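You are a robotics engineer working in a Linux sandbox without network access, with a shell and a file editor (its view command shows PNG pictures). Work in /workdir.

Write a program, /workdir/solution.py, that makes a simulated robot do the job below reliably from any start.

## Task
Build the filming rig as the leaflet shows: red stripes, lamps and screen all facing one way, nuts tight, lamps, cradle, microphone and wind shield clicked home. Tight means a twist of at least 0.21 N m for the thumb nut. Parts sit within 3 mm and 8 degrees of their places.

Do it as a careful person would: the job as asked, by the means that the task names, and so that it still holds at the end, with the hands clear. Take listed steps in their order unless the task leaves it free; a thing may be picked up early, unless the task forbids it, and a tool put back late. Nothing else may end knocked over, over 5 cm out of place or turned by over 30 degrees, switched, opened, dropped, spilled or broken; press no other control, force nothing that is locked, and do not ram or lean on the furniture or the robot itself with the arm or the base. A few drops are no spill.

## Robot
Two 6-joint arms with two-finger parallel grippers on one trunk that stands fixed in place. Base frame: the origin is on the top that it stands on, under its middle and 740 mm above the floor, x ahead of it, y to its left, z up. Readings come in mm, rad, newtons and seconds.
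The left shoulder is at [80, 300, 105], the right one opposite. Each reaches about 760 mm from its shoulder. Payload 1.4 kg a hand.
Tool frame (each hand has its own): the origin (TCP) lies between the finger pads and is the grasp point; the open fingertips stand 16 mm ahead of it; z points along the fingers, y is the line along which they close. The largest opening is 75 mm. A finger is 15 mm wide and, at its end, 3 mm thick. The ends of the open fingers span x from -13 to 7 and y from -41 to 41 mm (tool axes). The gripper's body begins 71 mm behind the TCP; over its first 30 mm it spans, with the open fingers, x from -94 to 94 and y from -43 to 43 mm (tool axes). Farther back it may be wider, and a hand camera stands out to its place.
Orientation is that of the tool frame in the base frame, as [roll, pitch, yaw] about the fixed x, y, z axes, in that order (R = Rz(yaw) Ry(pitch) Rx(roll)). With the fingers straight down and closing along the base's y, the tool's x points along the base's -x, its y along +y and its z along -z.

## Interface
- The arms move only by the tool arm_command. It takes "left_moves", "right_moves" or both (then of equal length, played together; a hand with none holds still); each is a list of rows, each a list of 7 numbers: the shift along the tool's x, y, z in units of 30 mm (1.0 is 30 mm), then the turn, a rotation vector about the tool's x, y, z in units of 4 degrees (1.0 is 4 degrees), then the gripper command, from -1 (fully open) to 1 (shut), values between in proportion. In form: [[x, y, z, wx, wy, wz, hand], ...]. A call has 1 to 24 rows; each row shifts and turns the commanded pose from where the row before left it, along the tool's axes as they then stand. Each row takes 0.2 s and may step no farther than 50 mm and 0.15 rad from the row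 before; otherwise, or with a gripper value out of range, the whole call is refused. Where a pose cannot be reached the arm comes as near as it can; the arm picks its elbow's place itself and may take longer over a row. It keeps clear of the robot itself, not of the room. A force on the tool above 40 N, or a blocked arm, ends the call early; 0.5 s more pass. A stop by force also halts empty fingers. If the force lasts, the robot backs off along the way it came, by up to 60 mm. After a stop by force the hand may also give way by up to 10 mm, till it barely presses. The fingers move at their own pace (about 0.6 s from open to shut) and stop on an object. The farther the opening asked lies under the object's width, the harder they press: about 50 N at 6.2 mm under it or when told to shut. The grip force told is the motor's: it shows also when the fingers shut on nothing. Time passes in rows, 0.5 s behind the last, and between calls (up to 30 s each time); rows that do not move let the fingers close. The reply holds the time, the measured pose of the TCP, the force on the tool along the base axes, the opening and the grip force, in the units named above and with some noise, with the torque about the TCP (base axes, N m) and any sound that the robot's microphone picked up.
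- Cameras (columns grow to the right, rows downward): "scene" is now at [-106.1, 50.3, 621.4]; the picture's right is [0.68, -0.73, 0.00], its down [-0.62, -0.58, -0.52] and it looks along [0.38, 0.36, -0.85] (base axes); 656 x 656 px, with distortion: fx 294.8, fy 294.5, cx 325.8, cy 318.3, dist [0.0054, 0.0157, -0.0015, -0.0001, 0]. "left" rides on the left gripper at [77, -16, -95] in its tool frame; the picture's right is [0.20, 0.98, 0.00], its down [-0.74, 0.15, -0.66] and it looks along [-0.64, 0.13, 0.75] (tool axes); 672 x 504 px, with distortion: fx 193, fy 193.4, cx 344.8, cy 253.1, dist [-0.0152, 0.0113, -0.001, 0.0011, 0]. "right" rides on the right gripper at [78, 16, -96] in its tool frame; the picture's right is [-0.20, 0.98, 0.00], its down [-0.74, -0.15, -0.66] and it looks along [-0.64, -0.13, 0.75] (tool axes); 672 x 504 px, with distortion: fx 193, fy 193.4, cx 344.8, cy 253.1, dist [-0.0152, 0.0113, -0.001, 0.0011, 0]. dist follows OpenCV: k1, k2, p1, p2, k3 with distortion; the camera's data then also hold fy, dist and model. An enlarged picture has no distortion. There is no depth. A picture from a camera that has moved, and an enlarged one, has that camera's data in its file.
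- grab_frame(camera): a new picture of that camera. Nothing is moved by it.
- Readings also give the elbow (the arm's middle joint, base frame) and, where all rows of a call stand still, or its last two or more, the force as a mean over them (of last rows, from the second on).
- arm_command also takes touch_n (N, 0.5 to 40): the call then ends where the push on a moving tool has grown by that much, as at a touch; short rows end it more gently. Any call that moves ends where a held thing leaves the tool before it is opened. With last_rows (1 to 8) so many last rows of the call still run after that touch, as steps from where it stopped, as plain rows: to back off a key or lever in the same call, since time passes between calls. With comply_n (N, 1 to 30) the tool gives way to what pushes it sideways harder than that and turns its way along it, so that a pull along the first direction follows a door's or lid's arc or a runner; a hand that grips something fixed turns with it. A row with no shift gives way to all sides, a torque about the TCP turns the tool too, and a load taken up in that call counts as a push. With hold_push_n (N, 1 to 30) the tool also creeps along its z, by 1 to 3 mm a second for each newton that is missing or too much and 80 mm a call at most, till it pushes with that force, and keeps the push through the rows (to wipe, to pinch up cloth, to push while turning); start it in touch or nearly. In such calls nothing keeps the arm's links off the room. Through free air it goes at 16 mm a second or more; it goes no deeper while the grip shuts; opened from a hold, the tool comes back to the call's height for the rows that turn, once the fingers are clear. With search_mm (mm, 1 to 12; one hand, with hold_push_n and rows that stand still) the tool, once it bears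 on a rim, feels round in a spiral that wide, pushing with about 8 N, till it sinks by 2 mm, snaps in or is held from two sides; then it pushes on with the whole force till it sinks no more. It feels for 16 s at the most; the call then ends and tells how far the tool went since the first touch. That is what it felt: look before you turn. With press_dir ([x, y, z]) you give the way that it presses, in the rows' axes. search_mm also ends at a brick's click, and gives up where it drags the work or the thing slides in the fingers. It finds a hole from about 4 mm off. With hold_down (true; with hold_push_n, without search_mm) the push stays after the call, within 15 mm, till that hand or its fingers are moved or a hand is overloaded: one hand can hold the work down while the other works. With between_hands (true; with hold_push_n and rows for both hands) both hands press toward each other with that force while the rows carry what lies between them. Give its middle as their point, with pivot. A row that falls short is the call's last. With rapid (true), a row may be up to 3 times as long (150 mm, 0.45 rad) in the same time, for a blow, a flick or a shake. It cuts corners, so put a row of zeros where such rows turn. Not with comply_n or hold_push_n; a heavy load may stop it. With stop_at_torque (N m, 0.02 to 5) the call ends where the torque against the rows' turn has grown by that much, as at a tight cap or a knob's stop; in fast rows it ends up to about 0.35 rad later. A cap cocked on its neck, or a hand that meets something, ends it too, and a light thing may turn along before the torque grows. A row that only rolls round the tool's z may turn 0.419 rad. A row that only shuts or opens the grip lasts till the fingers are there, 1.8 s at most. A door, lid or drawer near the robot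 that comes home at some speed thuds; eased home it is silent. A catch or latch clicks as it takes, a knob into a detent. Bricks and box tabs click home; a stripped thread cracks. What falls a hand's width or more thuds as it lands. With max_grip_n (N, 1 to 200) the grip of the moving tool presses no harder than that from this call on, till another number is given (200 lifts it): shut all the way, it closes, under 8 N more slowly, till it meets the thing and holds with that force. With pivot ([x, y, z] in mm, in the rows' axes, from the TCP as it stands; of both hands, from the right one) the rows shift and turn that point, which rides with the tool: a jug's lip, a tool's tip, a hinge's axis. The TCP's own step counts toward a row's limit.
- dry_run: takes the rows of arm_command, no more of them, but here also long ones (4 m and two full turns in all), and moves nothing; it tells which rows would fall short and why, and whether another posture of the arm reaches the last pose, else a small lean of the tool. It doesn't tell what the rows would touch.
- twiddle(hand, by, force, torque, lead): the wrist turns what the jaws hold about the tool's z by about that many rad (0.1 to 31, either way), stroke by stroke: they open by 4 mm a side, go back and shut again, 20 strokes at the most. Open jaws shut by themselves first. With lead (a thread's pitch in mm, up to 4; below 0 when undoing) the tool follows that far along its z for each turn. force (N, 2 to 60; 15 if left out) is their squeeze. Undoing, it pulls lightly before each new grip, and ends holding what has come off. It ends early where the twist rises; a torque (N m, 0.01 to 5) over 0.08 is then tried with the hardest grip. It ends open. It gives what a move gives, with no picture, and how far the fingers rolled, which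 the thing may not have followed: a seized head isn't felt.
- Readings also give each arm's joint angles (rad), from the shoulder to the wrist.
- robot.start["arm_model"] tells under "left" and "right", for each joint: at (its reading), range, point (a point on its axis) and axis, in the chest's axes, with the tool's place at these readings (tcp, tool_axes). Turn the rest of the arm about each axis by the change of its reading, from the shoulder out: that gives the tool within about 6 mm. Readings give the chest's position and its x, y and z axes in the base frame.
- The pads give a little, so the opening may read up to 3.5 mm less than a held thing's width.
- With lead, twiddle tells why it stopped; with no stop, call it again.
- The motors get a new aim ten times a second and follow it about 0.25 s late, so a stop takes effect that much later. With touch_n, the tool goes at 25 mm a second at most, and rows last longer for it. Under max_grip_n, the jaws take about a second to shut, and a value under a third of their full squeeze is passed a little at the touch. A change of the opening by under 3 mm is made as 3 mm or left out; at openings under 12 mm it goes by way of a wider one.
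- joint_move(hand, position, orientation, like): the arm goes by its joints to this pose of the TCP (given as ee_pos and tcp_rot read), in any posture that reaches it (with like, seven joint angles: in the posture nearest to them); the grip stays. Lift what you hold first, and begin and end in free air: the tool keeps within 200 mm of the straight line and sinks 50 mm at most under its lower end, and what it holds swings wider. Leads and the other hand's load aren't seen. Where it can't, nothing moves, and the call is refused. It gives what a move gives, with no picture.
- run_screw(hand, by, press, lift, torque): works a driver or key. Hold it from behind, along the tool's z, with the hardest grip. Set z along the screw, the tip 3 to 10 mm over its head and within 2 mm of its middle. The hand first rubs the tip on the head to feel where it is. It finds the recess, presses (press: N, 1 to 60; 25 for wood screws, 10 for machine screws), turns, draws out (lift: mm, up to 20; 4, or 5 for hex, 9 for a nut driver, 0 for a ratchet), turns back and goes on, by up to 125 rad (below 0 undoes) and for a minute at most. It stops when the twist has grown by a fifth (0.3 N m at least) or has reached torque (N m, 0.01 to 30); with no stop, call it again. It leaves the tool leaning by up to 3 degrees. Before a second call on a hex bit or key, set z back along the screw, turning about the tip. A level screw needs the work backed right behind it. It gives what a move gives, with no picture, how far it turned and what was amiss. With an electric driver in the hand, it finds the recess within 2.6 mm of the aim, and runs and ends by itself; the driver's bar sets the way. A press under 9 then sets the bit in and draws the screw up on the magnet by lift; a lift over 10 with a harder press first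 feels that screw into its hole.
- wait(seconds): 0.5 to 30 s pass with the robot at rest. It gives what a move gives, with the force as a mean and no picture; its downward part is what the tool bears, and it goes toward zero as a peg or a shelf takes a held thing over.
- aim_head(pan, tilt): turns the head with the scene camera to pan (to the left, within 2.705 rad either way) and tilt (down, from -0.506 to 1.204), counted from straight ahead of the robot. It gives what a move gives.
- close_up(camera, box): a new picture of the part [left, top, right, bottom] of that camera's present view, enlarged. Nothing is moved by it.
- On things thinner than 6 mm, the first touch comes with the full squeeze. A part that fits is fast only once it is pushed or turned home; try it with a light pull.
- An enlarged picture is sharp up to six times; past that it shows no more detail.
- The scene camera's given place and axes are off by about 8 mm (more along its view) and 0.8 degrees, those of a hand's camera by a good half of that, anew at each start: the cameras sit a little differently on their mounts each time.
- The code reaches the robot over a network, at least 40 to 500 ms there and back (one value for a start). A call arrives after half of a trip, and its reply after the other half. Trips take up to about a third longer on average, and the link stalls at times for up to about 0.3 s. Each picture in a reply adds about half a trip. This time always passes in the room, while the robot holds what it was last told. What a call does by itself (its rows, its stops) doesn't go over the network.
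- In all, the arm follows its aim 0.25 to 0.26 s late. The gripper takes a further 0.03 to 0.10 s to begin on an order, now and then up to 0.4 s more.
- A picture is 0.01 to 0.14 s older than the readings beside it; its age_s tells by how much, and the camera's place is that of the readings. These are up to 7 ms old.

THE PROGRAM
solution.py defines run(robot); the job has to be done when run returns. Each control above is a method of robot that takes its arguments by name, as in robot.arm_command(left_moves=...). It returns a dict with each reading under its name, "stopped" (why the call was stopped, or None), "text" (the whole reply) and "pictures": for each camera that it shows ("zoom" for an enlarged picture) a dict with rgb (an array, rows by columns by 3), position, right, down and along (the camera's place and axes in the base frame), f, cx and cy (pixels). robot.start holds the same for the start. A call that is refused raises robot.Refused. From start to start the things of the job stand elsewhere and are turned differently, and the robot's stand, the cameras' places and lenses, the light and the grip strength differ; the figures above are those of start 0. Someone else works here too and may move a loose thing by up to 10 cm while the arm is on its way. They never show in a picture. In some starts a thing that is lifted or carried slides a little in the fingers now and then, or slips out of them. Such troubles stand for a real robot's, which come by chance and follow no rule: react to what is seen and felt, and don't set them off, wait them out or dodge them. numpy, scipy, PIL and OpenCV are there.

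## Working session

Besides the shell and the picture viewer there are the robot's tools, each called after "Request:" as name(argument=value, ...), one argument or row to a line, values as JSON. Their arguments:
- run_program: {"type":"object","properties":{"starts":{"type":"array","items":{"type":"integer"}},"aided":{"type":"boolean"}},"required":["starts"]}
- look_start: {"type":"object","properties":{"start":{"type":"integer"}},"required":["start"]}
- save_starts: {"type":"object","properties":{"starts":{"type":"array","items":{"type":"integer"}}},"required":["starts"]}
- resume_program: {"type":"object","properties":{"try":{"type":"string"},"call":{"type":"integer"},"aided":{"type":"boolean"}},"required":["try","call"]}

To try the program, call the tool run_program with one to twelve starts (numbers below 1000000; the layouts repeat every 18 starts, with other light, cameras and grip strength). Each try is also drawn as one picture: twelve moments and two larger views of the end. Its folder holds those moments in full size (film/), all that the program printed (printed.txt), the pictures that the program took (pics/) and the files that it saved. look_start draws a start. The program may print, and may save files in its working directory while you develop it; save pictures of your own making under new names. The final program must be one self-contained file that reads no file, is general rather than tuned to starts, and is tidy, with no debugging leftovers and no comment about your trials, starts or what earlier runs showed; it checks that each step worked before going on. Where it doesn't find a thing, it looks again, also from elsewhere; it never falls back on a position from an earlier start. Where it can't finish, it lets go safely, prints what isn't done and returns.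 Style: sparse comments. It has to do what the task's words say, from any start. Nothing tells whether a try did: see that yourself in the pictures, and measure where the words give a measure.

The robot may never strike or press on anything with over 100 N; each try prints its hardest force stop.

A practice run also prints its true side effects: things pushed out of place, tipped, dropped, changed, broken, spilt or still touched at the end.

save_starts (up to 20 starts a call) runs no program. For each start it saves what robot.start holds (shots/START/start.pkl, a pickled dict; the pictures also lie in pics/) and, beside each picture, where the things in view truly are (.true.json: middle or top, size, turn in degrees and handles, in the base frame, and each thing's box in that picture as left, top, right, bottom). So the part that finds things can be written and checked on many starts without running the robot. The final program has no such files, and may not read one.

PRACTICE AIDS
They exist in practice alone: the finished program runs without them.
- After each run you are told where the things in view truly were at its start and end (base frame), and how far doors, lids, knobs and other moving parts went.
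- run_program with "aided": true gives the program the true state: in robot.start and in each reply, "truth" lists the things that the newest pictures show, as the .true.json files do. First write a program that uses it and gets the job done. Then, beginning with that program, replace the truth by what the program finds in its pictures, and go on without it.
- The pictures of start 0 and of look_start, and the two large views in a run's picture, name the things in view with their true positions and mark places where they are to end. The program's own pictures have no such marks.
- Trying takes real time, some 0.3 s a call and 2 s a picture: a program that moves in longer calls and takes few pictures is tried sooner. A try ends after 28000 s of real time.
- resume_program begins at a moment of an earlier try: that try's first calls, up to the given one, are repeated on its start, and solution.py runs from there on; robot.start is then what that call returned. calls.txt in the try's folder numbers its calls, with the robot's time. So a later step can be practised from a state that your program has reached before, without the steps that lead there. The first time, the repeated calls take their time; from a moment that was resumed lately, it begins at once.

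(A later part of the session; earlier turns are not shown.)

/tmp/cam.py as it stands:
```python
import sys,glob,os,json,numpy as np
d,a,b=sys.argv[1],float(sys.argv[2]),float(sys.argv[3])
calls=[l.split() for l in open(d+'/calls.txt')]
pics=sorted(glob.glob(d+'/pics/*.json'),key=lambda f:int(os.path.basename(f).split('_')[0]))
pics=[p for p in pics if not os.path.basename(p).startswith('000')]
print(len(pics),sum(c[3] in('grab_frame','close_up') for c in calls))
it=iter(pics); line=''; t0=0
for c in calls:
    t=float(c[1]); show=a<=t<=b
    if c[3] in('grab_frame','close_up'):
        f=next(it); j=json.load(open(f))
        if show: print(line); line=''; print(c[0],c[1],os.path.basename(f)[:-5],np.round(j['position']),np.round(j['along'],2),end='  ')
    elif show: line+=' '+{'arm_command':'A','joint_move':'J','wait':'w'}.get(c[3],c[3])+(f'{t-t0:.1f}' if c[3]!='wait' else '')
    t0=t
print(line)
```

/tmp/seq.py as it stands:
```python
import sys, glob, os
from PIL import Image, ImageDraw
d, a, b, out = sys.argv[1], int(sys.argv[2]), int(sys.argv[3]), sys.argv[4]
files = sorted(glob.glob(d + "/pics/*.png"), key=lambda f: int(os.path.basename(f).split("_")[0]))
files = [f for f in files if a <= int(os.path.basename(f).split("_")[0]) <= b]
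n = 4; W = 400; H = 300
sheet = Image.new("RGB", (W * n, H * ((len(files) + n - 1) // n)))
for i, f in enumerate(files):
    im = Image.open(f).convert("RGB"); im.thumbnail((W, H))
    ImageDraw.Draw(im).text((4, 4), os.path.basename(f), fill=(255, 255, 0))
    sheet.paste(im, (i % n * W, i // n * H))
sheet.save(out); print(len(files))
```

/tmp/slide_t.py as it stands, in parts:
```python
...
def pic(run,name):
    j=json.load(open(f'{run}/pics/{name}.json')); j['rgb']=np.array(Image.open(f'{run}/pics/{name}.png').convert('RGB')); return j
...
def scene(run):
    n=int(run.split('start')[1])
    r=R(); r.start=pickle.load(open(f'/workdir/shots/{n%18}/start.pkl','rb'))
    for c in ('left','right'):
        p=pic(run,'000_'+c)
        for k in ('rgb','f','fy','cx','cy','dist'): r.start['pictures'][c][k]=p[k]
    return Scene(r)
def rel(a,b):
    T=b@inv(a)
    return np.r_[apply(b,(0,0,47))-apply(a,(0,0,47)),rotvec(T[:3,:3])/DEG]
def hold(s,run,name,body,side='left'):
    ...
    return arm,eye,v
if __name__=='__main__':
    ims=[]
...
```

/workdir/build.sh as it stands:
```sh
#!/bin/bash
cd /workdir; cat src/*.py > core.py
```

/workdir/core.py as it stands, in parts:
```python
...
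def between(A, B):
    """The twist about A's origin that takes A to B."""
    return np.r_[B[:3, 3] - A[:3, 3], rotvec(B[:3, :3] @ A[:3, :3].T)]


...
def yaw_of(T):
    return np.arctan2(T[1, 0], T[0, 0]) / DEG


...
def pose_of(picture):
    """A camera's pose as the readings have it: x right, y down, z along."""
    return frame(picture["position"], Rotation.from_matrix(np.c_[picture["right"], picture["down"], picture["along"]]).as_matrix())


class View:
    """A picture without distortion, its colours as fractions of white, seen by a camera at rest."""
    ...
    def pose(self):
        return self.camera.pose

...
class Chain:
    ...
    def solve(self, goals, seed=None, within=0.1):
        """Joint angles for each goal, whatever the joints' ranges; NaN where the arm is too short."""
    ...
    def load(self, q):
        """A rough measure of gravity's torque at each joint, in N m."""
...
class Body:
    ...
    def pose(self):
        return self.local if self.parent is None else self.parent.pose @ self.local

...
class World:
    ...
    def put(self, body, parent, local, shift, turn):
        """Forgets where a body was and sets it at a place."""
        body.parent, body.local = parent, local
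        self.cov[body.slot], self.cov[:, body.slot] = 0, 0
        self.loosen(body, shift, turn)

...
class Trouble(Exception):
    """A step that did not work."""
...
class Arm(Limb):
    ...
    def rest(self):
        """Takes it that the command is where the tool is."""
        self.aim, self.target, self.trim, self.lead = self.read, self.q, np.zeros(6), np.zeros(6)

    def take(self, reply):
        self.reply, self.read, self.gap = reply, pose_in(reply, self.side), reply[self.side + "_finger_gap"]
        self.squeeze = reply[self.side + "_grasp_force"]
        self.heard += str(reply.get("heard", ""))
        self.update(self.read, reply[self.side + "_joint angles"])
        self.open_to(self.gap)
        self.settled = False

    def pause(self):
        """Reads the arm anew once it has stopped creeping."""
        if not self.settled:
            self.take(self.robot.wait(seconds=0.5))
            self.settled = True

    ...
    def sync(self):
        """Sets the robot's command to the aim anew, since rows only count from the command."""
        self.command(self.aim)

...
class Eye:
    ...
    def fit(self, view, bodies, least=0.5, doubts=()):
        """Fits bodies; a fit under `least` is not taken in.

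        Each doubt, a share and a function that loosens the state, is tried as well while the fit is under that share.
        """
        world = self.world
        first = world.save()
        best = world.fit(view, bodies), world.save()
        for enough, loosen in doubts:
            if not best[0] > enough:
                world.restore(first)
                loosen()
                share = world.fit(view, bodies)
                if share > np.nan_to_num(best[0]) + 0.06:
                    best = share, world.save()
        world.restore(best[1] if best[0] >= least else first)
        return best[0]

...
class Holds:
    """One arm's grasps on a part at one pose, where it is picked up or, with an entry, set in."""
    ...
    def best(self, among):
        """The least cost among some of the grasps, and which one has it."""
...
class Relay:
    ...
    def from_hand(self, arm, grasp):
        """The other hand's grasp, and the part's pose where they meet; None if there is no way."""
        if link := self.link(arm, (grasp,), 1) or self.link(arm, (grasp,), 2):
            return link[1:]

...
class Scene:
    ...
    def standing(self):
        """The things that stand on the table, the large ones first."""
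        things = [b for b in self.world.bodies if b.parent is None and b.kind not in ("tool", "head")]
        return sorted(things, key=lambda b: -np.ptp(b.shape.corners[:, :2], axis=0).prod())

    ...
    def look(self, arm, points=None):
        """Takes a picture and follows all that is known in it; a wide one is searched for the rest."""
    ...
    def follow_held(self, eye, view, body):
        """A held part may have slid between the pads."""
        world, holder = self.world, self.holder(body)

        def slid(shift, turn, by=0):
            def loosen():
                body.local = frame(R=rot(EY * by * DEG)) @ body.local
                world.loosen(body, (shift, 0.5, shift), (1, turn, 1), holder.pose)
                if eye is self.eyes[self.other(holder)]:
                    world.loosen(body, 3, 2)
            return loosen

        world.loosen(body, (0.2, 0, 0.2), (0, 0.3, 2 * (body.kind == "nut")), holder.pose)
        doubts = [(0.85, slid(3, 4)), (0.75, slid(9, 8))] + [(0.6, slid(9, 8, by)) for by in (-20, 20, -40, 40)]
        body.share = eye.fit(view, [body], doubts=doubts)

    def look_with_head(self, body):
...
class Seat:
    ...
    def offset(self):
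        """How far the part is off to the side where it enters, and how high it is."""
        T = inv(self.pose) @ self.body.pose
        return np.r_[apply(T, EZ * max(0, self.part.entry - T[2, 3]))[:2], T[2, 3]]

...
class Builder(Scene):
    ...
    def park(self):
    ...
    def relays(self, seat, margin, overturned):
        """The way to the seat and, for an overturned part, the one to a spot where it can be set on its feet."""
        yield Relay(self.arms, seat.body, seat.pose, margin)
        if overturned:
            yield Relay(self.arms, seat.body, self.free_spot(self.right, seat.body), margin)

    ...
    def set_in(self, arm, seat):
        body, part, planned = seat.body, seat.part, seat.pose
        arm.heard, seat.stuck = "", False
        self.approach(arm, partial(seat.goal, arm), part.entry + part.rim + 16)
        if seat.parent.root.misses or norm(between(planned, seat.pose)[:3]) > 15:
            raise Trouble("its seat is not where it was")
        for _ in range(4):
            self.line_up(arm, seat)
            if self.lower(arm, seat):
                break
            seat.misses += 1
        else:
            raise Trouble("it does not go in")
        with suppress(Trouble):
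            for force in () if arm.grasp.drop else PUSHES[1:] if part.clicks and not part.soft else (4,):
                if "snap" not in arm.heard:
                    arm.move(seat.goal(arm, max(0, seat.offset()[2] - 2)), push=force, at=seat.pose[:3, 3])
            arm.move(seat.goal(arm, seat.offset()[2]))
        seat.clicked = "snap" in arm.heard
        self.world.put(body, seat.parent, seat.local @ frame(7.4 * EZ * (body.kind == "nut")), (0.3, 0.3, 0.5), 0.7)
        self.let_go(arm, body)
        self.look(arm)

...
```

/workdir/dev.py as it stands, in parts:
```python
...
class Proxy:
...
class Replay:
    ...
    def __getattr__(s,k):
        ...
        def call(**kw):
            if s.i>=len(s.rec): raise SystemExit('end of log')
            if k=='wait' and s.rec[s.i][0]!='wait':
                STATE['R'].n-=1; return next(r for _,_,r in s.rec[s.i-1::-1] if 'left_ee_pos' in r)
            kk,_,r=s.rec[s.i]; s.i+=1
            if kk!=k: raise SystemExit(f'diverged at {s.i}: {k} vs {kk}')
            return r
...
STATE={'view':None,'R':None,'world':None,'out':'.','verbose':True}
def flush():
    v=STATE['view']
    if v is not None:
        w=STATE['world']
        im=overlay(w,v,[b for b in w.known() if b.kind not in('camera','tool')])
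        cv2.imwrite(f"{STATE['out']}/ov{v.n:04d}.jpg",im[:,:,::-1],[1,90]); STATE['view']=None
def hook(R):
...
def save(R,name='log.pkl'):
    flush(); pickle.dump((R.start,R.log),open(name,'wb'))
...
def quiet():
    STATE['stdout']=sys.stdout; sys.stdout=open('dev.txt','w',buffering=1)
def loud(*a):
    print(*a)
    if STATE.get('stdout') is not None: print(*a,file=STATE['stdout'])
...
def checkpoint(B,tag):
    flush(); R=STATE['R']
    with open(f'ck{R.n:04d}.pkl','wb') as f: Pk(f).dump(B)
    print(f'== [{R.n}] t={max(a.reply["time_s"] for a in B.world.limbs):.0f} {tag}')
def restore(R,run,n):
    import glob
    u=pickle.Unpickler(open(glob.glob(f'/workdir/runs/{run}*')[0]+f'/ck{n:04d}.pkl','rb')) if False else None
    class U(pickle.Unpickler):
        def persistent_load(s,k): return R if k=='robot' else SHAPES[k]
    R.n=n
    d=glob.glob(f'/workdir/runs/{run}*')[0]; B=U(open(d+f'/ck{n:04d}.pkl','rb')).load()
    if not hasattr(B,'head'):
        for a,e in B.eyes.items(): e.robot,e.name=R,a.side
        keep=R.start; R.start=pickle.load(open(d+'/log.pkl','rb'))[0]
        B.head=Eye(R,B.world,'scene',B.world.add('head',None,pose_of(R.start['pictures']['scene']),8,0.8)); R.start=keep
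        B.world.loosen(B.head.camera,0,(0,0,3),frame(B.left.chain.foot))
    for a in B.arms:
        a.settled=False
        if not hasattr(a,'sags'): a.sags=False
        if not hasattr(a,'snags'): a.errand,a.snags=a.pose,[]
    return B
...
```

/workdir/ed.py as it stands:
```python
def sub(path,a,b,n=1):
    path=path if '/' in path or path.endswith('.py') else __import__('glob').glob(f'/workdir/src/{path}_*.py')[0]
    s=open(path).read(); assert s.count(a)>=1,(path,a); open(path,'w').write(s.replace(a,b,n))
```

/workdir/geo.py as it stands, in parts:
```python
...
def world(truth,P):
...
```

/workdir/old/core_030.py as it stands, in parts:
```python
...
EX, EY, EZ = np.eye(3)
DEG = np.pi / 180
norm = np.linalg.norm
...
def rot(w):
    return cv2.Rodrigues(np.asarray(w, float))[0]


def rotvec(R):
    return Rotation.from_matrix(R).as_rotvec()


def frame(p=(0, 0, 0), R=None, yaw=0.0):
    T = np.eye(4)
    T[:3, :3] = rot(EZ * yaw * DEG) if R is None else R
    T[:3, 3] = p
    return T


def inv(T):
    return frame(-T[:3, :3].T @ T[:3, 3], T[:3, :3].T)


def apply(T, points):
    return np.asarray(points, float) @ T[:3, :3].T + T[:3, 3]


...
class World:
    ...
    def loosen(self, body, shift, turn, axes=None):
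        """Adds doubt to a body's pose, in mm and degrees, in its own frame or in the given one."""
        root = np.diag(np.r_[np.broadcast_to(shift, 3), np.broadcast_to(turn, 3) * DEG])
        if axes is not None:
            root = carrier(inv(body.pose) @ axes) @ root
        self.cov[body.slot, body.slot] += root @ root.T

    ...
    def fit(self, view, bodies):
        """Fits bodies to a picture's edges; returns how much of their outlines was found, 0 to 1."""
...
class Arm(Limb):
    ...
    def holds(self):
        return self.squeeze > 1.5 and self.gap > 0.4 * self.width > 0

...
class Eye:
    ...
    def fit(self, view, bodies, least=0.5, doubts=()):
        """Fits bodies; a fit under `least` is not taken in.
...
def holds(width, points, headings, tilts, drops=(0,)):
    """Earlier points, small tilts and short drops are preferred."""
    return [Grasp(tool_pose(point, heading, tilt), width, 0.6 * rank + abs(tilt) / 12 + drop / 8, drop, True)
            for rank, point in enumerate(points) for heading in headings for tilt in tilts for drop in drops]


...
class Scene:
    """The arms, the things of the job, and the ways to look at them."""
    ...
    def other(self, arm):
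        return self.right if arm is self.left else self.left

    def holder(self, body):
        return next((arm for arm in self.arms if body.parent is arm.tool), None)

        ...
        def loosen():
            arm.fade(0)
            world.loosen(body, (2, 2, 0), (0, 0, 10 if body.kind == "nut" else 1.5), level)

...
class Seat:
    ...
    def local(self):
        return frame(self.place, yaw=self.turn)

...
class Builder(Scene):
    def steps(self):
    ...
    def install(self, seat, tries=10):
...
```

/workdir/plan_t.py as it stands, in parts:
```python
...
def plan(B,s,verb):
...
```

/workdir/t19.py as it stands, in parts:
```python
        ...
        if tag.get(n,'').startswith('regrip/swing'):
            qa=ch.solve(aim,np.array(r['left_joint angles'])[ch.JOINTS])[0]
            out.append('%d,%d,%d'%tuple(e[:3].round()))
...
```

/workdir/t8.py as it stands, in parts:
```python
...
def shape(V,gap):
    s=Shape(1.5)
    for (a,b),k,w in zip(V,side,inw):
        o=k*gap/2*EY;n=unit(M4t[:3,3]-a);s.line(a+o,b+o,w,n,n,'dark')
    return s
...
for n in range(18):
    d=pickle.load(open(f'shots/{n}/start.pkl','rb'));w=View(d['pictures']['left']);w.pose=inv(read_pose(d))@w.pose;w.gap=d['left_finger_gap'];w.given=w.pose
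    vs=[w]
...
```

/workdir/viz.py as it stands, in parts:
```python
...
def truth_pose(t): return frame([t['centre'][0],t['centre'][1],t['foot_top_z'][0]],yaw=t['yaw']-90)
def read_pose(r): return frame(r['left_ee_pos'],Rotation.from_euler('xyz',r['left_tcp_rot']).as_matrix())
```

```bash
cd /workdir && find runs -name "log.pkl" -size +30M -printf "%TH:%TM %s %p\n" | sort -k3 | tail -40; ls runs/*/dev.txt | wc -l; echo; for f in $(ls runs/03[0-8]*/dev.txt); do grep -h "fit [a-z]*+0" $f; done | awk '{k=$3; n[k]++; if($4<0.6)a[k]++; if($4<0.65)b[k]++; if($4<0.7)c[k]++} END{for(k in n) print k,n[k],a[k]+0,b[k]+0,c[k]+0}'; tail -5 runs/038_start2016/solution.py; python3 /tmp/cam.py runs/037_start2016 0 0 | head -2; cat runs/037_start2016/printed.txt
```

```text
21:07 238992669 runs/027_start18/log.pkl
21:09 250873579 runs/027_start19/log.pkl
21:32 385915160 runs/027_start21/log.pkl
21:17 267261408 runs/027_start23/log.pkl
22:50 199571263 runs/028_start36/log.pkl
22:54 229024889 runs/028_start37/log.pkl
22:50 211045368 runs/028_start38/log.pkl
22:48 204730614 runs/028_start39/log.pkl
22:51 213994738 runs/028_start40/log.pkl
22:46 195346610 runs/028_start41/log.pkl
22:48 195281268 runs/028_start42/log.pkl
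22:51 195236070 runs/028_start44/log.pkl
22:46 195256569 runs/028_start47/log.pkl
22:56 207826226 runs/028_start48/log.pkl
22:50 204650206 runs/028_start49/log.pkl
22:45 195264742 runs/028_start52/log.pkl
23:44 177109041 runs/029_start54/log.pkl
23:50 186477541 runs/029_start55/log.pkl
00:05 299699510 runs/029_start56/log.pkl
23:15 44798863 runs/029_start57/log.pkl
23:40 164524091 runs/029_start58/log.pkl
23:47 179165768 runs/029_start61/log.pkl
23:47 170688681 runs/029_start62/log.pkl
23:53 195877278 runs/029_start63/log.pkl
23:47 193616190 runs/029_start64/log.pkl
23:28 103092652 runs/029_start66/log.pkl
00:00 235201078 runs/029_start68/log.pkl
23:54 218606527 runs/029_start69/log.pkl
02:50 236157605 runs/031_start1001/log.pkl
02:40 208847551 runs/031_start1002/log.pkl
02:42 206773199 runs/031_start1004/log.pkl
02:45 226864633 runs/031_start1007/log.pkl
04:36 40280566 runs/033_start1007/log.pkl
07:46 60581832 runs/038_start2014/log.pkl
07:44 54253633 runs/038_start2016/log.pkl
07:47 57478270 runs/038_start2018/log.pkl
07:45 59400308 runs/038_start2033/log.pkl
07:47 58500538 runs/038_start2036/log.pkl
07:45 56339534 runs/038_start2037/log.pkl
07:50 64838670 runs/038_start2054/log.pkl
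87

base+0 37 0 6 9
cradle+0 28 0 0 4
bar+0 90 11 11 11
tube+0 90 0 0 0
shield+0 28 0 0 1
remote+0 33 5 5 11
phone+0 299 124 153 159
filter+0 36 0 0 2
microphone+0 16 0 0 1
nut+0 71 16 16 16
battery+0 72 0 0 2
lamp+0 65 0 0 1
            B.install(seat,tries=2 if k==12 else 4); checkpoint(B,f'{k} {seat.body.kind} done')
        loud('finished')
    except Exception:
        print(traceback.format_exc()); loud(traceback.format_exc()[-200:])
    save(R)
187 187

Trouble with the lamp: something is in the hand's way.
Trouble with the lamp: it is not in its place.
Trouble with the lamp: it is not between the fingers.
Trouble with the lamp: something is in the hand's way.
Trouble with the lamp: there is no way to hold it.
Trouble with the lamp: there is no way to hold it.
Trouble with the lamp: there is no way to hold it.
Trouble with the lamp: there is no way to hold it.
Trouble with the lamp: there is no way to hold it.
Trouble with the lamp: there is no way to hold it.
Stopped: the lamp cannot be set in. Not in place: lamp, battery, battery, filter, filter, phone.
```

```bash
cd /workdir && ls old/ | tr '\n' ' '; echo; ls runs/031_start1001 | grep -v "^ov" | tr '\n' ' '; echo; grep "^==" runs/031_start1001/dev.txt | tail -4; cat runs/031_start1001/solution.py | head -30; ls runs/037_start2016/pics/*.png | sed 's/.*\///' | sort -n | tr '\n' ' ' | cut -c900-2200
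```

```text
core0.py core_023.py core_024.py core_025.py core_026.py core_027.py core_028.py core_029.py core_029b.py core_030.py core_036.py core_039.py sol_drop.py sol_drop2.py sol_drop_024.py sol_log.py sol_plain.py src0 src_0 src_023 src_036 src_038 src_039 
calls.txt ck0027.pkl ck0066.pkl ck0104.pkl ck0159.pkl ck0205.pkl ck0257.pkl ck0299.pkl ck0466.pkl ck0626.pkl ck0664.pkl ck0681.pkl ck0703.pkl ck0721.pkl ck0741.pkl ck0785.pkl ck0825.pkl ck0864.pkl ck0904.pkl ck0924.pkl ck1002.pkl ck1099.pkl dev.txt film film.png log.pkl pics printed.txt solution.py 
== [1099] t=1968 phone trouble
== [1099] t=1968 phone trouble
== [1099] t=1968 phone trouble
== [1099] t=1968 phone trouble
import sys; sys.path.insert(0,'/workdir')
from dev import *
def run(robot):
    quiet(); R=Proxy(robot); hook(R); t0=time.time()
    recover=Builder.recover
    def recover2(B,body): checkpoint(B,f'{body.kind} trouble'); return recover(B,body)
    Builder.recover=recover2
    travel=Arm.travel
    def travel2(a,goal,*k,**kw):
        if STATE.get('seat') and STATE['seat'].body.kind in ('lamp','phone') and a.width: checkpoint(B,'travel')
        return travel(a,goal,*k,**kw)
    Arm.travel=travel2
    try:
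        B=Builder(R); B.survey(); report(B); checkpoint(B,'survey')
        for k,seat in enumerate(B.steps()):
            STATE['seat']=seat
            B.install(seat); checkpoint(B,f'{k} {seat.body.kind} done')
        B.park(); report(B); loud('finished')
    except Exception:
        print(traceback.format_exc()); loud(traceback.format_exc()[-200:])
    loud('calls',R.n,'pics',R.npic,'real',round(time.time()-t0))
    save(R)
367_zoom.png 373_left.png 377_left.png 381_zoom.png 384_zoom.png 392_left.png 396_left.png 397_zoom.png 402_zoom.png 411_zoom.png 420_zoom.png 428_zoom.png 437_zoom.png 445_zoom.png 454_zoom.png 462_zoom.png 471_zoom.png 479_zoom.png 487_zoom.png 495_zoom.png 503_zoom.png 511_zoom.png 519_zoom.png 528_zoom.png 544_left.png 547_zoom.png 550_zoom.png 556_left.png 560_left.png 563_zoom.png 566_zoom.png 575_left.png 579_left.png 580_zoom.png 585_zoom.png 593_zoom.png 602_zoom.png 609_zoom.png 616_zoom.png 624_zoom.png 631_zoom.png 638_zoom.png 645_zoom.png 654_zoom.png 661_zoom.png 668_zoom.png 676_zoom.png 684_zoom.png 691_zoom.png 699_zoom.png 711_left.png 714_zoom.png 717_zoom.png 725_left.png 729_left.png 732_zoom.png 735_zoom.png 744_left.png 750_left.png 753_zoom.png 756_zoom.png 762_left.png 768_left.png 771_zoom.png 774_zoom.png 785_left.png 793_left.png 796_zoom.png 799_zoom.png 807_left.png 811_left.png 823_right.png 827_right.png 832_right.png 836_right.png 845_left.png 849_right.png 852_zoom.png 855_zoom.png 858_zoom.png 871_right.png 876_right.png 882_left.png 885_zoom.png 888_zoom.png 891_zoom.png 904_left.png 910_left.png 913_zoom.png 916_zoom.png 929_left.png 930_zoom.png 934_zoom.png 950_left.png 951_zoom.png 955_left.png 956_zoom.png 961_left.png 965_left.png 966_zoo
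```

```bash
cd /workdir && python3 /tmp/seq.py runs/037_start2016 760 935 /tmp/s2016.png; cat > /tmp/far_fp.py <<'EOF'
"""Replays logged runs from a checkpoint; prints what far-slide guesses would score on ordinary holds."""
import sys,glob,importlib.util
spec=importlib.util.spec_from_file_location('core',sys.argv[1]); m=importlib.util.module_from_spec(spec); sys.modules['core']=m; spec.loader.exec_module(m)
sys.path.insert(0,'/workdir')
from dev import *
import io,contextlib
out=sys.stdout
held=Scene.follow_held
def held2(s,eye,view,body):
    w=s.world; first=w.save(); held(s,eye,view,body); kept=w.save(); l0=body.local; holder=s.holder(body)
    if not body.share>0.7:
        res=[]
        for o in (0,25):
            for by in (0,-25,25,-50,50):
                w.restore(first); body.local=frame(o*EZ,rot(EY*by*DEG))@body.local
                w.loosen(body,(9,.5,9),(1,8,1),holder.pose)
                if eye is s.eyes[s.other(holder)]: w.loosen(body,3,2)
                sh=w.fit(view,[body]); T=body.local@inv(l0)
                res.append((round(float(np.nan_to_num(sh)),2),round(float(norm(apply(body.local-l0,body.shape.middle)[:3]))),round(float(rotvec(T[:3,:3])[1]/DEG))))
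        print(run,body.kind,eye.name,f'{body.share:.2f}',sorted(res,reverse=True)[:3],file=out,flush=True)
        w.restore(kept)
Scene.follow_held=held2
for run in sys.argv[2:]:
    d=glob.glob(f'/workdir/runs/{run}*')[0]
    marks=[l for l in open(d+'/dev.txt') if l.startswith('==') and '14 filter done' in l]
    if not marks: continue
    n=int(marks[0].split('[')[1].split(']')[0])
    rp=Replay(d+'/log.pkl'); rp.i=n; R=Proxy(rp); STATE['R']=R; STATE['out']='/tmp/ov'
    with contextlib.redirect_stdout(io.StringIO()):
        try:
            B=restore(R,run,n)
            B.install(list(B.steps())[15])
        except (SystemExit,Exception) as e: print(run,'end',repr(e)[:100],file=out)
EOF
grep -c follow_held old/core_0*.py; (timeout 200 python3 /tmp/far_fp.py old/core_030.py 031_start1001 031_start1002 > /tmp/fp1.txt 2>&1 & timeout 200 python3 /tmp/far_fp.py old/core_030.py 031_start1004 031_start1007 > /tmp/fp2.txt 2>&1; wait); cat /tmp/fp1.txt /tmp/fp2.txt
```

```text
32
old/core_023.py:0
old/core_024.py:2
old/core_025.py:2
old/core_026.py:2
old/core_027.py:3
old/core_028.py:3
old/core_029.py:3
old/core_029b.py:3
old/core_030.py:3
old/core_036.py:3
old/core_039.py:3
031_start1001 phone scene 0.44 [(0.44, 6, -1), (0.43, 5, -1), (0.39, 6, -3)]
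031_start1001 phone scene 0.43 [(0.44, 5, -1), (0.43, 6, -1), (0.41, 5, -2)]
031_start1001 phone scene 0.45 [(0.46, 5, -1), (0.44, 6, -1), (0.42, 5, -2)]
031_start1001 phone scene 0.40 [(0.4, 5, -1), (0.4, 5, -1), (0.26, 8, -4)]
031_start1001 phone scene 0.42 [(0.43, 5, -1), (0.42, 5, -1), (0.37, 5, -3)]
031_start1001 phone scene 0.40 [(0.4, 5, -1), (0.39, 5, -1), (0.36, 5, -3)]
031_start1001 phone scene 0.41 [(0.42, 6, -1), (0.41, 5, -1), (0.4, 6, 0)]
031_start1001 phone scene 0.40 [(0.4, 6, -1), (0.4, 5, -1), (0.28, 8, -4)]
031_start1004 phone right 0.68 [(0.83, 14, -13), (0.71, 11, -1), (0.58, 44, -2)]
```

View /tmp/s2016.png

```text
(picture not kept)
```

```bash
cd /workdir && diff -rq src old/src_039; python3 - <<'EOF'
from ed import sub
sub('60','''        Each doubt, a share and a function that loosens the state, is tried as well while the fit is under that share.
''','''        A doubt is a share and some functions that loosen the state; each is tried as well if the fit is under that share.
''')
sub('60','''        for enough, loosen in doubts:
            if not best[0] > enough:
''','''        for enough, *loosenings in doubts:
            for loosen in () if best[0] > enough else loosenings:
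''')
sub('68','''        """A held part may have slid between the pads."""''','''        """A held part may have slid between the pads, even out to their tips."""''')
sub('68','''        def slid(shift, turn, by=0):
            def loosen():
                body.local = frame(R=rot(EY * by * DEG)) @ body.local
''','''        def slid(shift, turn, by=0, out=0):
            def loosen():
                body.local = frame(out * EZ, rot(EY * by * DEG)) @ body.local
''')
sub('68','''        doubts = [(0.85, slid(3, 4)), (0.75, slid(9, 8))] + [(0.6, slid(9, 8, by)) for by in (-20, 20, -40, 40)]
        body.share = eye.fit(view, [body], doubts=doubts)
''','''        far = [slid(9, 8, by) for by in (-20, 20, -40, 40)]
        if eye is self.eyes[holder]:
            far += [slid(9, 8, by, 25) for by in (0, -25, 25, -50, 50)]
        body.share = eye.fit(view, [body], doubts=[(0.85, slid(3, 4)), (0.75, slid(9, 8)), (0.6, *far)])
''')
sub('70','''        body, part, planned = seat.body, seat.part, seat.pose
''','''        body, part, planned, held = seat.body, seat.part, seat.pose, seat.body.local
''')
sub('70','''            raise Trouble("its seat is not where it was")
''','''            raise Trouble("its seat is not where it was")
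        if norm(apply(body.local - held, body.shape.corners), axis=1).mean() > 18:
            raise Trouble("it has slid in the fingers")
''')
EOF
./build.sh; diff core.py solution.py; grep -n "^def apply" -A4 core.py
cd /tmp && python3 - <<'EOF'
from slide_t import *
ims=[]
for run,a,bs in (('/workdir/runs/039_start3006','797_left',['801_left','804_zoom','807_zoom']),('/workdir/runs/039_start3013','965_left',['972_left','978_left','984_left','990_left','1002_left']),('/workdir/runs/037_start2016','807_left',['811_left','845_left']),('/workdir/runs/037_start2016','762_left',['768_left','771_zoom'])):
    s=scene(run); body=s.lamps[0]
    arm,eye,v=hold(s,run,a,body); l0=body.local; first=s.world.save()
    for b in bs:
        s.world.restore(first); v=View(pic(run,b),arm.camera,eye.white); t=time.time()
        s.follow_held(eye,v,body); print('  ',b,round(body.share,2),rel(l0,body.local),'mean',round(norm(apply(body.local-l0,body.shape.corners),axis=1).mean(),1),round(time.time()-t,1),'s')
EOF
```

```text
1199c1199
<         A doubt is a share and some functions that loosen the state; each is tried as well if the fit is under that share.
---
>         Each doubt, a share and a function that loosens the state, is tried as well while the fit is under that share.
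1204,1205c1204,1205
<         for enough, *loosenings in doubts:
<             for loosen in () if best[0] > enough else loosenings:
---
>         for enough, loosen in doubts:
>             if not best[0] > enough:
1786c1786
<         """A held part may have slid between the pads, even out to their tips."""
---
>         """A held part may have slid between the pads."""
1789c1789
<         def slid(shift, turn, by=0, out=0):
---
>         def slid(shift, turn, by=0):
1791c1791
<                 body.local = frame(out * EZ, rot(EY * by * DEG)) @ body.local
---
>                 body.local = frame(R=rot(EY * by * DEG)) @ body.local
1798,1801c1798,1799
<         far = [slid(9, 8, by) for by in (-20, 20, -40, 40)]
<         if eye is self.eyes[holder]:
<             far += [slid(9, 8, by, 25) for by in (0, -25, 25, -50, 50)]
<         body.share = eye.fit(view, [body], doubts=[(0.85, slid(3, 4)), (0.75, slid(9, 8)), (0.6, *far)])
---
>         doubts = [(0.85, slid(3, 4)), (0.75, slid(9, 8))] + [(0.6, slid(9, 8, by)) for by in (-20, 20, -40, 40)]
>         body.share = eye.fit(view, [body], doubts=doubts)
2257c2255
<         body, part, planned, held = seat.body, seat.part, seat.pose, seat.body.local
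---
>         body, part, planned = seat.body, seat.part, seat.pose
2262,2263d2259
<         if norm(apply(body.local - held, body.shape.corners), axis=1).mean() > 18:
<             raise Trouble("it has slid in the fingers")
48:def apply(T, points):
49-    return np.asarray(points, float) @ T[:3, :3].T + T[:3, 3]
50-
51-
52-def shifted(T, d):
before 797_left 0.64 0.7 tcp in part [ 0.7 -0.1 50.6] tool z [ 0.3  0.  -0.9]
   801_left 0.82 [  8.1  -0.5  23.9   0.6 -50.7  -0.7] mean 27.5 1.6 s
   804_zoom 0.87 [  8.1  -0.3  23.5   0.6 -50.9  -0.8] mean 27.3 2.1 s
   807_zoom 0.87 [  8.1  -0.3  23.7   0.6 -50.8  -0.8] mean 27.4 1.9 s
before 965_left 0.56 0.72 tcp in part [-0.1 -0.1 50.8] tool z [ 0.1  0.  -1. ]
   972_left 0.77 [ -0.1  -0.2  39.    0.  -28.7   0.7] mean 37.6 1.4 s
   978_left 0.75 [  0.5  -0.3  38.8   0.3 -27.8   0.7] mean 37.3 1.4 s
   984_left 0.76 [ -0.2  -0.2  38.9   0.1 -29.1   0.5] mean 37.5 1.4 s
   990_left 0.77 [ -0.2  -0.5  38.7   0.6 -29.2   0.6] mean 37.2 1.5 s
   1002_left 0.74 [ -1.6  -0.6  38.7   0.7 -31.6   0.7] mean 37.5 1.4 s
before 807_left 0.72 0.72 tcp in part [ 1.   0.1 51.2] tool z [ 0.3 -0.  -0.9]
   811_left 0.69 [  9.   -0.5  29.    0.7 -43.4  -0.6] mean 30.3 1.6 s
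   845_left 0.67 [  9.3  -0.6  28.9   0.8 -42.5  -0.3] mean 30.2 1.6 s
before 762_left 0.74 0.69 tcp in part [ 0.2  0.1 52.1] tool z [ 0.3  0.  -1. ]
   768_left 0.72 [ 0. -0. -0. -0. -0.  0.] mean 0.0 0.3 s
   771_zoom 0.81 [ 0.1  0.  -0.6  0.  -0.1  0.1] mean 0.6 0.2 s
```

Request:
save_starts(
  starts=[3006,3013,2016],
)

```text
shots/3006: start.pkl, pics/000_scene.true.json, pics/000_right.true.json, pics/000_left.true.json
shots/3013: start.pkl, pics/000_scene.true.json, pics/000_right.true.json, pics/000_left.true.json
shots/2016: start.pkl, pics/000_scene.true.json, pics/000_right.true.json, pics/000_left.true.json
```

```bash
cd /workdir && sed -n 535,617p core.py; for r in 039_start3006 039_start3013 037_start2016; do ls runs/$r/pics/*_left.png runs/$r/pics/*_right.png | sed 's/.*\///; s/.png//' | sort -n | tr '\n' ' ' | cut -c1-1100; echo; done; sed -n 792,803p runs/039_start3006/calls.txt; sed -n 962,974p runs/039_start3013/calls.txt
```

```text
def pose_in(reply, side):
    return frame(reply[side + "_ee_pos"], Rotation.from_euler("xyz", reply[side + "_tcp_rot"]).as_matrix())


class Chain:
    """An arm's kinematics, for many postures at once."""
    JOINTS = [0, 1, 3, 4, 5, 6]

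    def __init__(self, start, side):
        model, chest = start["arm_model"][side], np.array(start["chest position"])
        self.mount = inv(pose_in(start, side)) @ pose_of(start["pictures"][side])
        self.at, self.range, point, axis = (np.array(model[key], float)[self.JOINTS]
                                            for key in ("at", "range", "point", "axis"))
        self.point, self.axis = point + chest, unit(axis)
        self.tool = frame(model["tcp"] + chest, Rotation.from_matrix(np.transpose(model["tool_axes"])).as_matrix())
        self.foot = self.point[0] * (1, 1, 0)
        self.range[2, 0] = 26 * DEG     # a straight elbow is hard to steer

    def forward(self, q):
        """The tool's pose, and a point on each joint's axis with its direction."""
        q = np.asarray(q, float)
        T = np.tile(np.eye(4), q.shape[:-1] + (1, 1))
        points, axes = [], []
        for i, (point, axis) in enumerate(zip(self.point, self.axis)):
            points.append(T[..., :3, :3] @ point + T[..., :3, 3])
            axes.append(T[..., :3, :3] @ axis)
            K, angle = np.cross(np.eye(3), axis), (q[..., i] - self.at[i])[..., None, None]
            turn = np.tile(np.eye(4), q.shape[:-1] + (1, 1))
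            turn[..., :3, :3] += np.sin(angle) * K + (1 - np.cos(angle)) * (K @ K)
            turn[..., :3, 3] = point - turn[..., :3, :3] @ point
            T = T @ turn
        return T @ self.tool, np.stack(points, -2), np.stack(axes, -2)

    def guess(self, goals):
        """Rough joint angles, with the elbow up."""
        wrist = goals[:, :3] @ (-44, 0, -165, 1) - self.foot
        bearing, reach = np.arctan2(wrist[:, 1], wrist[:, 0]), norm(wrist[:, :2], axis=1)
        roll = wrap(np.arctan2(-goals[:, 0, 1], goals[:, 1, 1]) - bearing, 2 * np.pi)
        tilt = np.arctan2((goals[:, :2, 2] * unit(wrist[:, :2])).sum(1), -goals[:, 2, 2])
        shoulder, elbow, mirror = (reach - 275) / 270, 1.85 - (reach - 285) / 240, np.sign(self.axis[0, 2])
        return np.c_[mirror * bearing, shoulder, elbow, np.pi - tilt - shoulder - elbow, 0 * roll + np.pi / 2, -mirror * roll]

    def solve(self, goals, seed=None, within=0.1):
        """Joint angles for each goal, whatever the joints' ranges; NaN where the arm is too short."""
        goals = np.reshape(goals, (-1, 4, 4))
        q = np.array(np.broadcast_to(self.guess(goals) if seed is None else seed, (len(goals), 6)))
        for _ in range(25):
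            T, points, axes = self.forward(q)
            miss = np.c_[goals[:, :3, 3] - T[:, :3, 3], 200 * rotvec(goals[:, :3, :3] @ T[:, :3, :3].swapaxes(1, 2))]
            if np.abs(miss).max() < 0.005:
                break
            J = np.concatenate([np.cross(axes, T[:, None, :3, 3] - points), 200 * axes], 2)
            step = np.linalg.solve(J @ J.swapaxes(1, 2) + 25 * np.eye(6), J @ miss[..., None])[..., 0]
            q += step / np.maximum(1, np.abs(step).max(1, keepdims=True) / 0.5)
            q[:, 2] = np.maximum(q[:, 2], 0.1)
        return np.where(np.abs(miss).max(1, keepdims=True) < within, q, np.nan)

    def room(self, q):
        """How far the joints are from their limits, in degrees; the elbow's count half."""
        room = np.minimum(q - self.range[:, 0], self.range[:, 1] - q) * (1, 1, 0.5, 1, 1, 1)
        return np.nan_to_num(room.min(-1), nan=-9) / DEG

    def load(self, q):
        """A rough measure of gravity's torque at each joint, in N m."""
        T, points, axes = self.forward(q)
        hand = T[..., :3, :3] @ (-40, 0, -110) + T[..., :3, 3]
        lumps = [(points[..., 1:3, :].mean(-2), 13, 1), (points[..., 2:4, :].mean(-2), 10, 2),
                 (points[..., 4, :], 4.5, 3), (points[..., 5, :], 4, 4), (hand, 6, 5)]
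        return sum((np.cross(at[..., None, :] - points, -EZ * weight / 1000) * axes).sum(-1) * (np.arange(6) <= joint)
                   for at, weight, joint in lumps)

    def self_gap(self, q):
        """How much room the camera and the gripper's body have from the arm's foot and upper arm."""
        T, points, _ = self.forward(q)
        marks = np.array([self.mount[:3, 3]] + [(x, y, -85) for x in (-85, -40, 0) for y in (-35, 35)])
        marks = marks @ T[..., :3, :3].swapaxes(-1, -2) + T[..., None, :3, 3]
        gaps = []
        for a, b, radius in ((points[..., 1:2, :], points[..., 2:3, :], (62,) + (76,) * 6),
                             (self.foot, self.foot + 105 * EZ, (83,) + (93,) * 6)):
            along = np.clip(((marks - a) * (b - a)).sum(-1) / ((b - a) ** 2).sum(-1), 0, 1)
            gaps.append((norm(marks - a - along[..., None] * (b - a), axis=-1) - radius).min(-1))
000_left 000_right 006_left 011_left 018_left 023_left 028_left 035_left 041_left 058_left 065_left 082_left 089_left 105_left 110_left 127_left 131_left 145_left 149_left 167_left 185_left 189_left 204_left 210_left 237_left 244_left 259_left 264_left 291_left 297_left 312_left 316_left 343_left 348_left 361_left 366_left 380_left 385_left 534_left 549_left 553_left 567_left 572_left 701_left 716_left 720_left 735_left 740_left 753_left 759_left 776_left 783_left 797_left 801_left 843_right 847_right 851_right 855_right 865_left 870_left 875_right 897_right 902_right 908_left 931_left 936_left 953_left 957_left 969_left 976_left 995_left 1001_left 1013_left 1017_left 1039_left 1044_left 1057_left 1064_left 1080_left 1086_left 1098_left 1102_left 1119_left 1126_left 1140_left 1145_left 1167_left 

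000_left 000_right 006_left 011_left 018_left 023_left 028_left 035_left 044_left 060_left 065_left 082_left 090_left 103_left 108_left 128_left 133_left 149_left 153_left 172_left 191_left 196_left 209_left 215_left 248_left 255_left 270_left 275_left 305_left 311_left 326_left 334_left 339_left 345_left 350_left 365_left 373_left 378_left 383_left 390_left 404_left 409_left 428_left 436_left 450_left 455_left 470_left 474_left 612_left 626_left 634_left 638_left 643_left 652_right 656_right 660_right 664_right 673_left 689_left 694_left 698_right 721_right 725_right 730_left 754_left 760_left 776_left 780_left 916_left 928_left 932_left 947_left 952_left 965_left 972_left 978_left 984_left 990_left 1002_left 1007_right 1027_right 1032_right 1037_left 1058_left 1064_left 1085_left 1092_left 1106_left 1110_left 1127_left 1131_left 1145_left 1152_left 1168_left 1176_left 1189_left 1193_left 1209_left 1214_left 1226_left 1232_left 1248_left 1256_left 1268_left 1272_left 1288_left 1296_left 1310_left 1316_left 1320_right 1342_right 1346_right 1350_right 1371_right 

000_left 000_right 006_left 011_left 018_left 023_left 028_left 035_left 041_left 055_left 063_left 081_left 087_left 103_left 108_left 125_left 129_left 134_left 139_left 143_left 159_left 163_left 183_left 200_left 205_left 218_left 224_left 255_left 264_left 279_left 283_left 312_left 318_left 333_left 337_left 355_left 361_left 373_left 377_left 392_left 396_left 544_left 556_left 560_left 575_left 579_left 711_left 725_left 729_left 744_left 750_left 762_left 768_left 785_left 793_left 807_left 811_left 823_right 827_right 832_right 836_right 845_left 849_right 871_right 876_right 882_left 904_left 910_left 929_left 950_left 955_left 961_left 965_left 971_left 976_left 988_left 992_left 998_left 1005_left 1023_right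 1027_right 1035_left 1039_left 1044_left 1049_left 1057_left 

792 1306.7 s joint_move
793 1309.6 s arm_command
794 1310.8 s wait
795 1311.0 s grab_frame
796 1316.2 s joint_move
797 1321.7 s arm_command
798 1322.9 s wait
799 1324.8 s joint_move
800 1326.9 s arm_command
801 1332.4 s arm_command
802 1335.1 s arm_command
803 1336.3 s wait
962 1623.8 s arm_command
963 1626.5 s arm_command
964 1627.7 s wait
965 1627.8 s grab_frame
966 1631.0 s joint_move
967 1636.5 s arm_command
968 1638.4 s arm_command
969 1639.6 s wait
970 1639.8 s grab_frame
971 1642.8 s joint_move
972 1648.3 s arm_command
973 1650.0 s arm_command
974 1651.2 s wait
```

```bash
cd /workdir && python3 /tmp/cam.py runs/039_start3006 1285 1345; python3 /tmp/cam.py runs/039_start3013 1605 1660; cat > /tmp/rebuild.py <<'EOF'
"""Rebuilds a Builder from a try's recorded pictures, up to the moment when a lamp is held."""
import sys; sys.path.insert(0,'/workdir'); sys.path.insert(0,'/tmp')
from dev import *
from slide_t import pic, hold
class Fake:
    class Refused(Exception): pass
    def __init__(s,start): s.start=start; s.reply=dict(start)
    def show(s,arm,p,gap):
        T=pose_of(p)@inv(arm.chain.mount); q=arm.chain.solve(T,None,np.inf)[0]; a=np.zeros(7); a[arm.chain.JOINTS]=q
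        s.reply={**s.reply,'left_ee_pos':T[:3,3],'left_tcp_rot':Rotation.from_matrix(T[:3,:3]).as_euler('xyz'),'left_joint angles':a,'left_finger_gap':gap,'pictures':{'left':p}}
        arm.settled=False
    def wait(s,**k): return s.reply
    def grab_frame(s,**k): return s.reply
def rebuild(run,survey,later,k,held):
    F=Fake(pickle.load(open(f'/workdir/shots/{run.split("start")[1]}/start.pkl','rb'))); B=Builder(F); seats=list(B.steps()); w=B.world
    for n in survey:
        F.show(B.left,pic(run,f'{n:03d}_left'),75); B.look(B.left)
    for seat in seats[:k]: w.put(seat.body,seat.parent,seat.local,0.3,0.7)
    lamp=seats[k].body
    for n in later:
        F.show(B.left,pic(run,f'{n:03d}_left'),66); B.look(B.left); print(n,'base',round(B.base.share,2),'tray',round(lamp.parent.share,2))
    F.show(B.left,pic(run,held),53); B.left.pause(); hold(B,run,held,lamp); B.look(B.left)
    print('base',round(B.base.share,2),B.base.pose[:3,3],round(yaw_of(B.base.pose),1),'lamp',lamp.share,[(b.kind,b.local is not None,b.misses) for b in B.standing()])
    B.left.width,B.left.hand,B.left.squeeze=53.6,1.0,50
    return B,seats,F
CASES={3006:('/workdir/runs/039_start3006',(6,11,18,23,28,35),(776,783),10,'797_left','801_left'),
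       3013:('/workdir/runs/039_start3013',(6,11,18,23,28,35),(947,952),9,'965_left','972_left'),
       2016:('/workdir/runs/037_start2016',(6,11,18,23,28,35),(785,793),10,'807_left','811_left')}
if __name__=='__main__':
    for n,(run,survey,later,k,held,after) in CASES.items():
        B,seats,F=rebuild(run,survey,later,k,held); seat=seats[k]; arm=B.left; body=seat.body
        F.show(arm,pic(run,after),53); B.look(arm)
        print(n,'after: share',round(body.share,2),'base',round(B.base.share,2),'offset',seat.offset(),'turn',between(seat.pose,body.pose)[3:]/DEG)
        held=replace(arm.grasp,pose=inv(body.local),cost=0)
        print('  direct',Holds(arm,body,[held],seat.pose,seat.part.entry,2.5).best([0]))
        t=time.time(); plan=next(filter(None,(r.from_hand(arm,held) for r in B.relays(seat,3.5,False))),None)
        print('  relay',plan and (plan[0].pose[:3,3],plan[0].pose[:3,2],plan[0].width,plan[1][:3,3]),round(time.time()-t,1))
EOF
python3 /tmp/rebuild.py
```

```text
206 206
 w
783 1285.2 843_right [ 140. -162.  278.] [ 0.53  0.63 -0.57]   J3.8 A2.5 w
787 1292.9 847_right [235. -86. 281.] [ 0.12  0.82 -0.56]   J3.9 A4.1 w
791 1302.4 851_right [143.  64. 285.] [ 0.74  0.37 -0.56]   J4.3 A2.9 w
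795 1311.0 855_right [118.  13. 274.] [ 0.41  0.77 -0.49]   J5.2 A5.5 w J1.9 A2.1 A5.5 A2.7 w
804 1336.6 865_left [229. 147. 267.] [ 0.76 -0.58 -0.3 ]   J5.3
250 250
 A2.5 w
954 1608.6 1016_zoom [ 245. -104.  326.] [ 0.43  0.61 -0.67]   A1.6 w A1.4 A0.9 A1.7 w J1.8 A5.5 A2.7 w
965 1627.8 1027_right [246. -97. 321.] [ 0.43  0.6  -0.68]   J3.2 A5.5 A1.9 w
970 1639.8 1032_right [ 299. -123.  144.] [0.19 0.86 0.48]   J3.0 A5.5 A1.7 w
975 1651.4 1037_left [349. 176. 308.] [ 0.11 -0.52 -0.85]   A2.9 w
978 1655.7 1040_zoom [346. 139. 297.] [ 0.08 -0.54 -0.84]   A2.0 w
981 1659.1 1043_zoom [342. 116. 289.] [ 0.08 -0.54 -0.84]  
776 base 0.79 tray nan
783 base 0.67 tray 0.83
before 797_left 0.63 0.69 tcp in part [ 0.4 -0.2 50.8] tool z [ 0.3  0.  -0.9]
base 0.61 [260.4 392.9   0. ] -0.8 lamp 0.695877854724341 [('base', True, 0), ('lamp tray', True, 0), ('phone tray', True, 0)]
3006 after: share 0.81 base 0.76 offset [35.4 -1.1 25.4] turn [ -1.4 -51.2   0. ]
  direct (inf, -1)
  relay (array([ 3.,  0., 32.]), array([0., 0., 1.]), 53.6, array([306.5, -29. , 248.6])) 2.1
947 base 0.66 tray nan
952 base 0.78 tray 0.79
before 965_left 0.55 0.72 tcp in part [-0.1 -0.1 50.7] tool z [ 0.1  0.  -1. ]
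base 0.73 [227.9 306.   -0. ] 0.8 lamp 0.7161620243532111 [('base', True, 0), ('lamp tray', True, 0), ('phone tray', True, 0)]
3013 after: share 0.78 base 0.77 offset [27.   6.4  7.3] turn [  1.6 -30.3  -0.7]
  direct (inf, -1)
  relay (array([ 3.,  0., 32.]), array([0., 0., 1.]), 53.6, array([309.9, -38.4, 249.2])) 2.1
785 base 0.82 tray nan
793 base 0.65 tray 0.82
before 807_left 0.71 0.72 tcp in part [ 1.   0.1 51.1] tool z [ 0.3 -0.  -0.9]
base 0.6 [260.6 392.5  -0. ] -0.8 lamp 0.7126670155559649 [('base', True, 0), ('lamp tray', True, 0), ('phone tray', True, 0)]
2016 after: share 0.7 base 0.76 offset [33.5 -1.9 15.7] turn [ -2.2 -44.3   0.5]
  direct (inf, -1)
  relay (array([ 3.,  0., 32.]), array([0.5, 0. , 0.9]), 53.6, array([308.7, -33.1, 242.9])) 1.5
```

```bash
cd /workdir && python3 /tmp/cam.py runs/039_start3006 0 9999 | grep -A1 -E " (797|801)_left"; python3 /tmp/cam.py runs/039_start3013 0 9999 | grep -A1 -E " (965|972)_left"; python3 /tmp/cam.py runs/037_start2016 0 9999 | grep -A1 -E " (807|811)_left"; cp /tmp/rebuild.py /tmp/slide_t.py /workdir/; cat > solution.py <<'EOF'
import sys; sys.path.insert(0,'/workdir')
from dev import *
from rebuild import rebuild, CASES
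def run(robot):
    quiet(); n=int(open('/workdir/case.txt').read()); run_,survey,later,k,held,after=CASES[n]
    B,seats,F=rebuild(run_,survey,later,k,held)
    R=Proxy(robot); hook(R)
    for a in B.arms: a.robot=R
    for e in (*B.eyes.values(),B.head): e.robot=R
    r=R.wait(seconds=0.5)
    for a in B.arms: a.take(r); a.rest(); a.sync()
    try:
        for j in (k,k+2):
            seat=STATE['seat']=seats[j]; B.install(seat); checkpoint(B,f'{j} done'); loud('done',seat.body.kind,seat.clicked)
        B.park(); loud('finished')
    except Exception:
        print(traceback.format_exc()); loud(traceback.format_exc()[-300:])
    flush(); loud(*[l for l in open('dev.txt') if l.startswith('Trouble')])
EOF
echo 3006 > case.txt
```

```text
738 1205.2 797_left [ 47.  76. 146.] [ 0.88  0.04 -0.47]   J3.2 A4.1 w
742 1214.0 801_left [100. 252. 241.] [ 0.84  0.16 -0.53]   A5.3 w
745 1220.8 804_zoom [ 86. 256. 170.] [ 0.98  0.13 -0.12]   A2.7 w
904 1528.4 965_left [100.  -3. 177.] [ 0.7   0.01 -0.71]   J3.0 A1.5 A5.5 A1.3 A1.5 w
911 1542.5 972_left [108. 423. 266.] [ 0.76  0.18 -0.62]   A2.7 w J1.4 A1.0 w
917 1550.2 978_left [107. 420. 264.] [ 0.77  0.18 -0.61]   A2.7 w J1.3 A1.0 w
748 1211.2 807_left [ 46.  76. 146.] [ 0.88  0.04 -0.47]   J2.6 A4.1 w
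752 1219.3 811_left [100. 255. 240.] [ 0.84  0.15 -0.52]   A4.3 w A2.3 w J1.9 A5.3 A2.1 w J1.6 A3.9 w
764 1245.7 823_right [ 143. -154.  286.] [ 0.5   0.59 -0.63]   J3.0 A2.5 w
```

Request:
resume_program(
  try="039_start3006",
  call=741,
)

```text
start 3006: the program ran to its end; ended at 1516 s after 175 calls; force stops 0; side effects: none; picture: runs/041_start3006/film.png
truly, at the start (base frame, mm): rig base middle [240.0, 400.0, 61.0], turned 90.0 degrees; cross bar middle [395.0, 383.0, 7.0], turned 87.0 degrees; spacer tube middle [272.0, 727.0, 44.0], turned 98.0 degrees; battery pack middle [195.0, 55.0, 31.0], turned 82.0 degrees; warm filter middle [245.0, 48.0, 35.0], turned 82.0 degrees; spacer tube middle [263.0, 788.0, 44.0], turned 98.0 degrees; battery pack middle [209.0, 150.0, 31.0], turned 82.0 degrees; warm filter middle [258.0, 143.0, 35.0], turned 82.0 degrees; smartphone middle [158.0, 710.0, 40.0], turned 98.0 degrees; shutter remote middle [393.0, 79.0, 9.0], turned 61.0 degrees; thumb nut middle [447.0, 617.0, 8.0], turned 83.0 degrees; video lamp middle [132.0, 64.0, 44.0], turned 82.0 degrees; thumb nut middle [398.0, 697.0, 8.0], turned 105.0 degrees; video lamp middle [146.0, 159.0, 44.0], turned 82.0 degrees; phone cradle middle [213.0, 718.0, 45.0], turned 98.0 degrees; stick microphone middle [281.0, 665.0, 49.0], turned 98.0 degrees
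truly, at the end (base frame, mm): rig base middle [240.0, 400.0, 61.0], turned 90.0 degrees; cross bar middle [199.0, 399.0, 99.0], turned 90.0 degrees; spacer tube middle [200.0, 324.0, 52.0], turned 75.0 degrees; battery pack middle [194.0, 56.0, 31.0], turned 82.0 degrees; warm filter middle [245.0, 48.0, 35.0], turned 82.0 degrees; spacer tube middle [200.0, 475.0, 52.0], turned 75.0 degrees; battery pack middle [182.0, 265.0, 155.0], turned 90.0 degrees; warm filter middle [258.0, 143.0, 35.0], turned 82.0 degrees; smartphone middle [158.0, 710.0, 40.0], turned 98.0 degrees; thumb nut middle [200.0, 475.0, 113.0], turned 41.0 degrees; video lamp middle [195.0, 264.0, 130.0], turned 90.0 degrees; thumb nut middle [200.0, 325.0, 113.0], turned 41.0 degrees; video lamp middle [196.0, 534.0, 130.0], turned 90.0 degrees; phone cradle middle [199.0, 399.0, 131.0], turned 90.0 degrees; stick microphone middle [270.0, 350.0, 55.0], turned 57.0 degrees; wind shield middle [270.0, 350.0, 91.0], turned 105.0 degrees
done lamp True
done battery False
finished
Trouble with the lamp: it has slid in the fingers.
```

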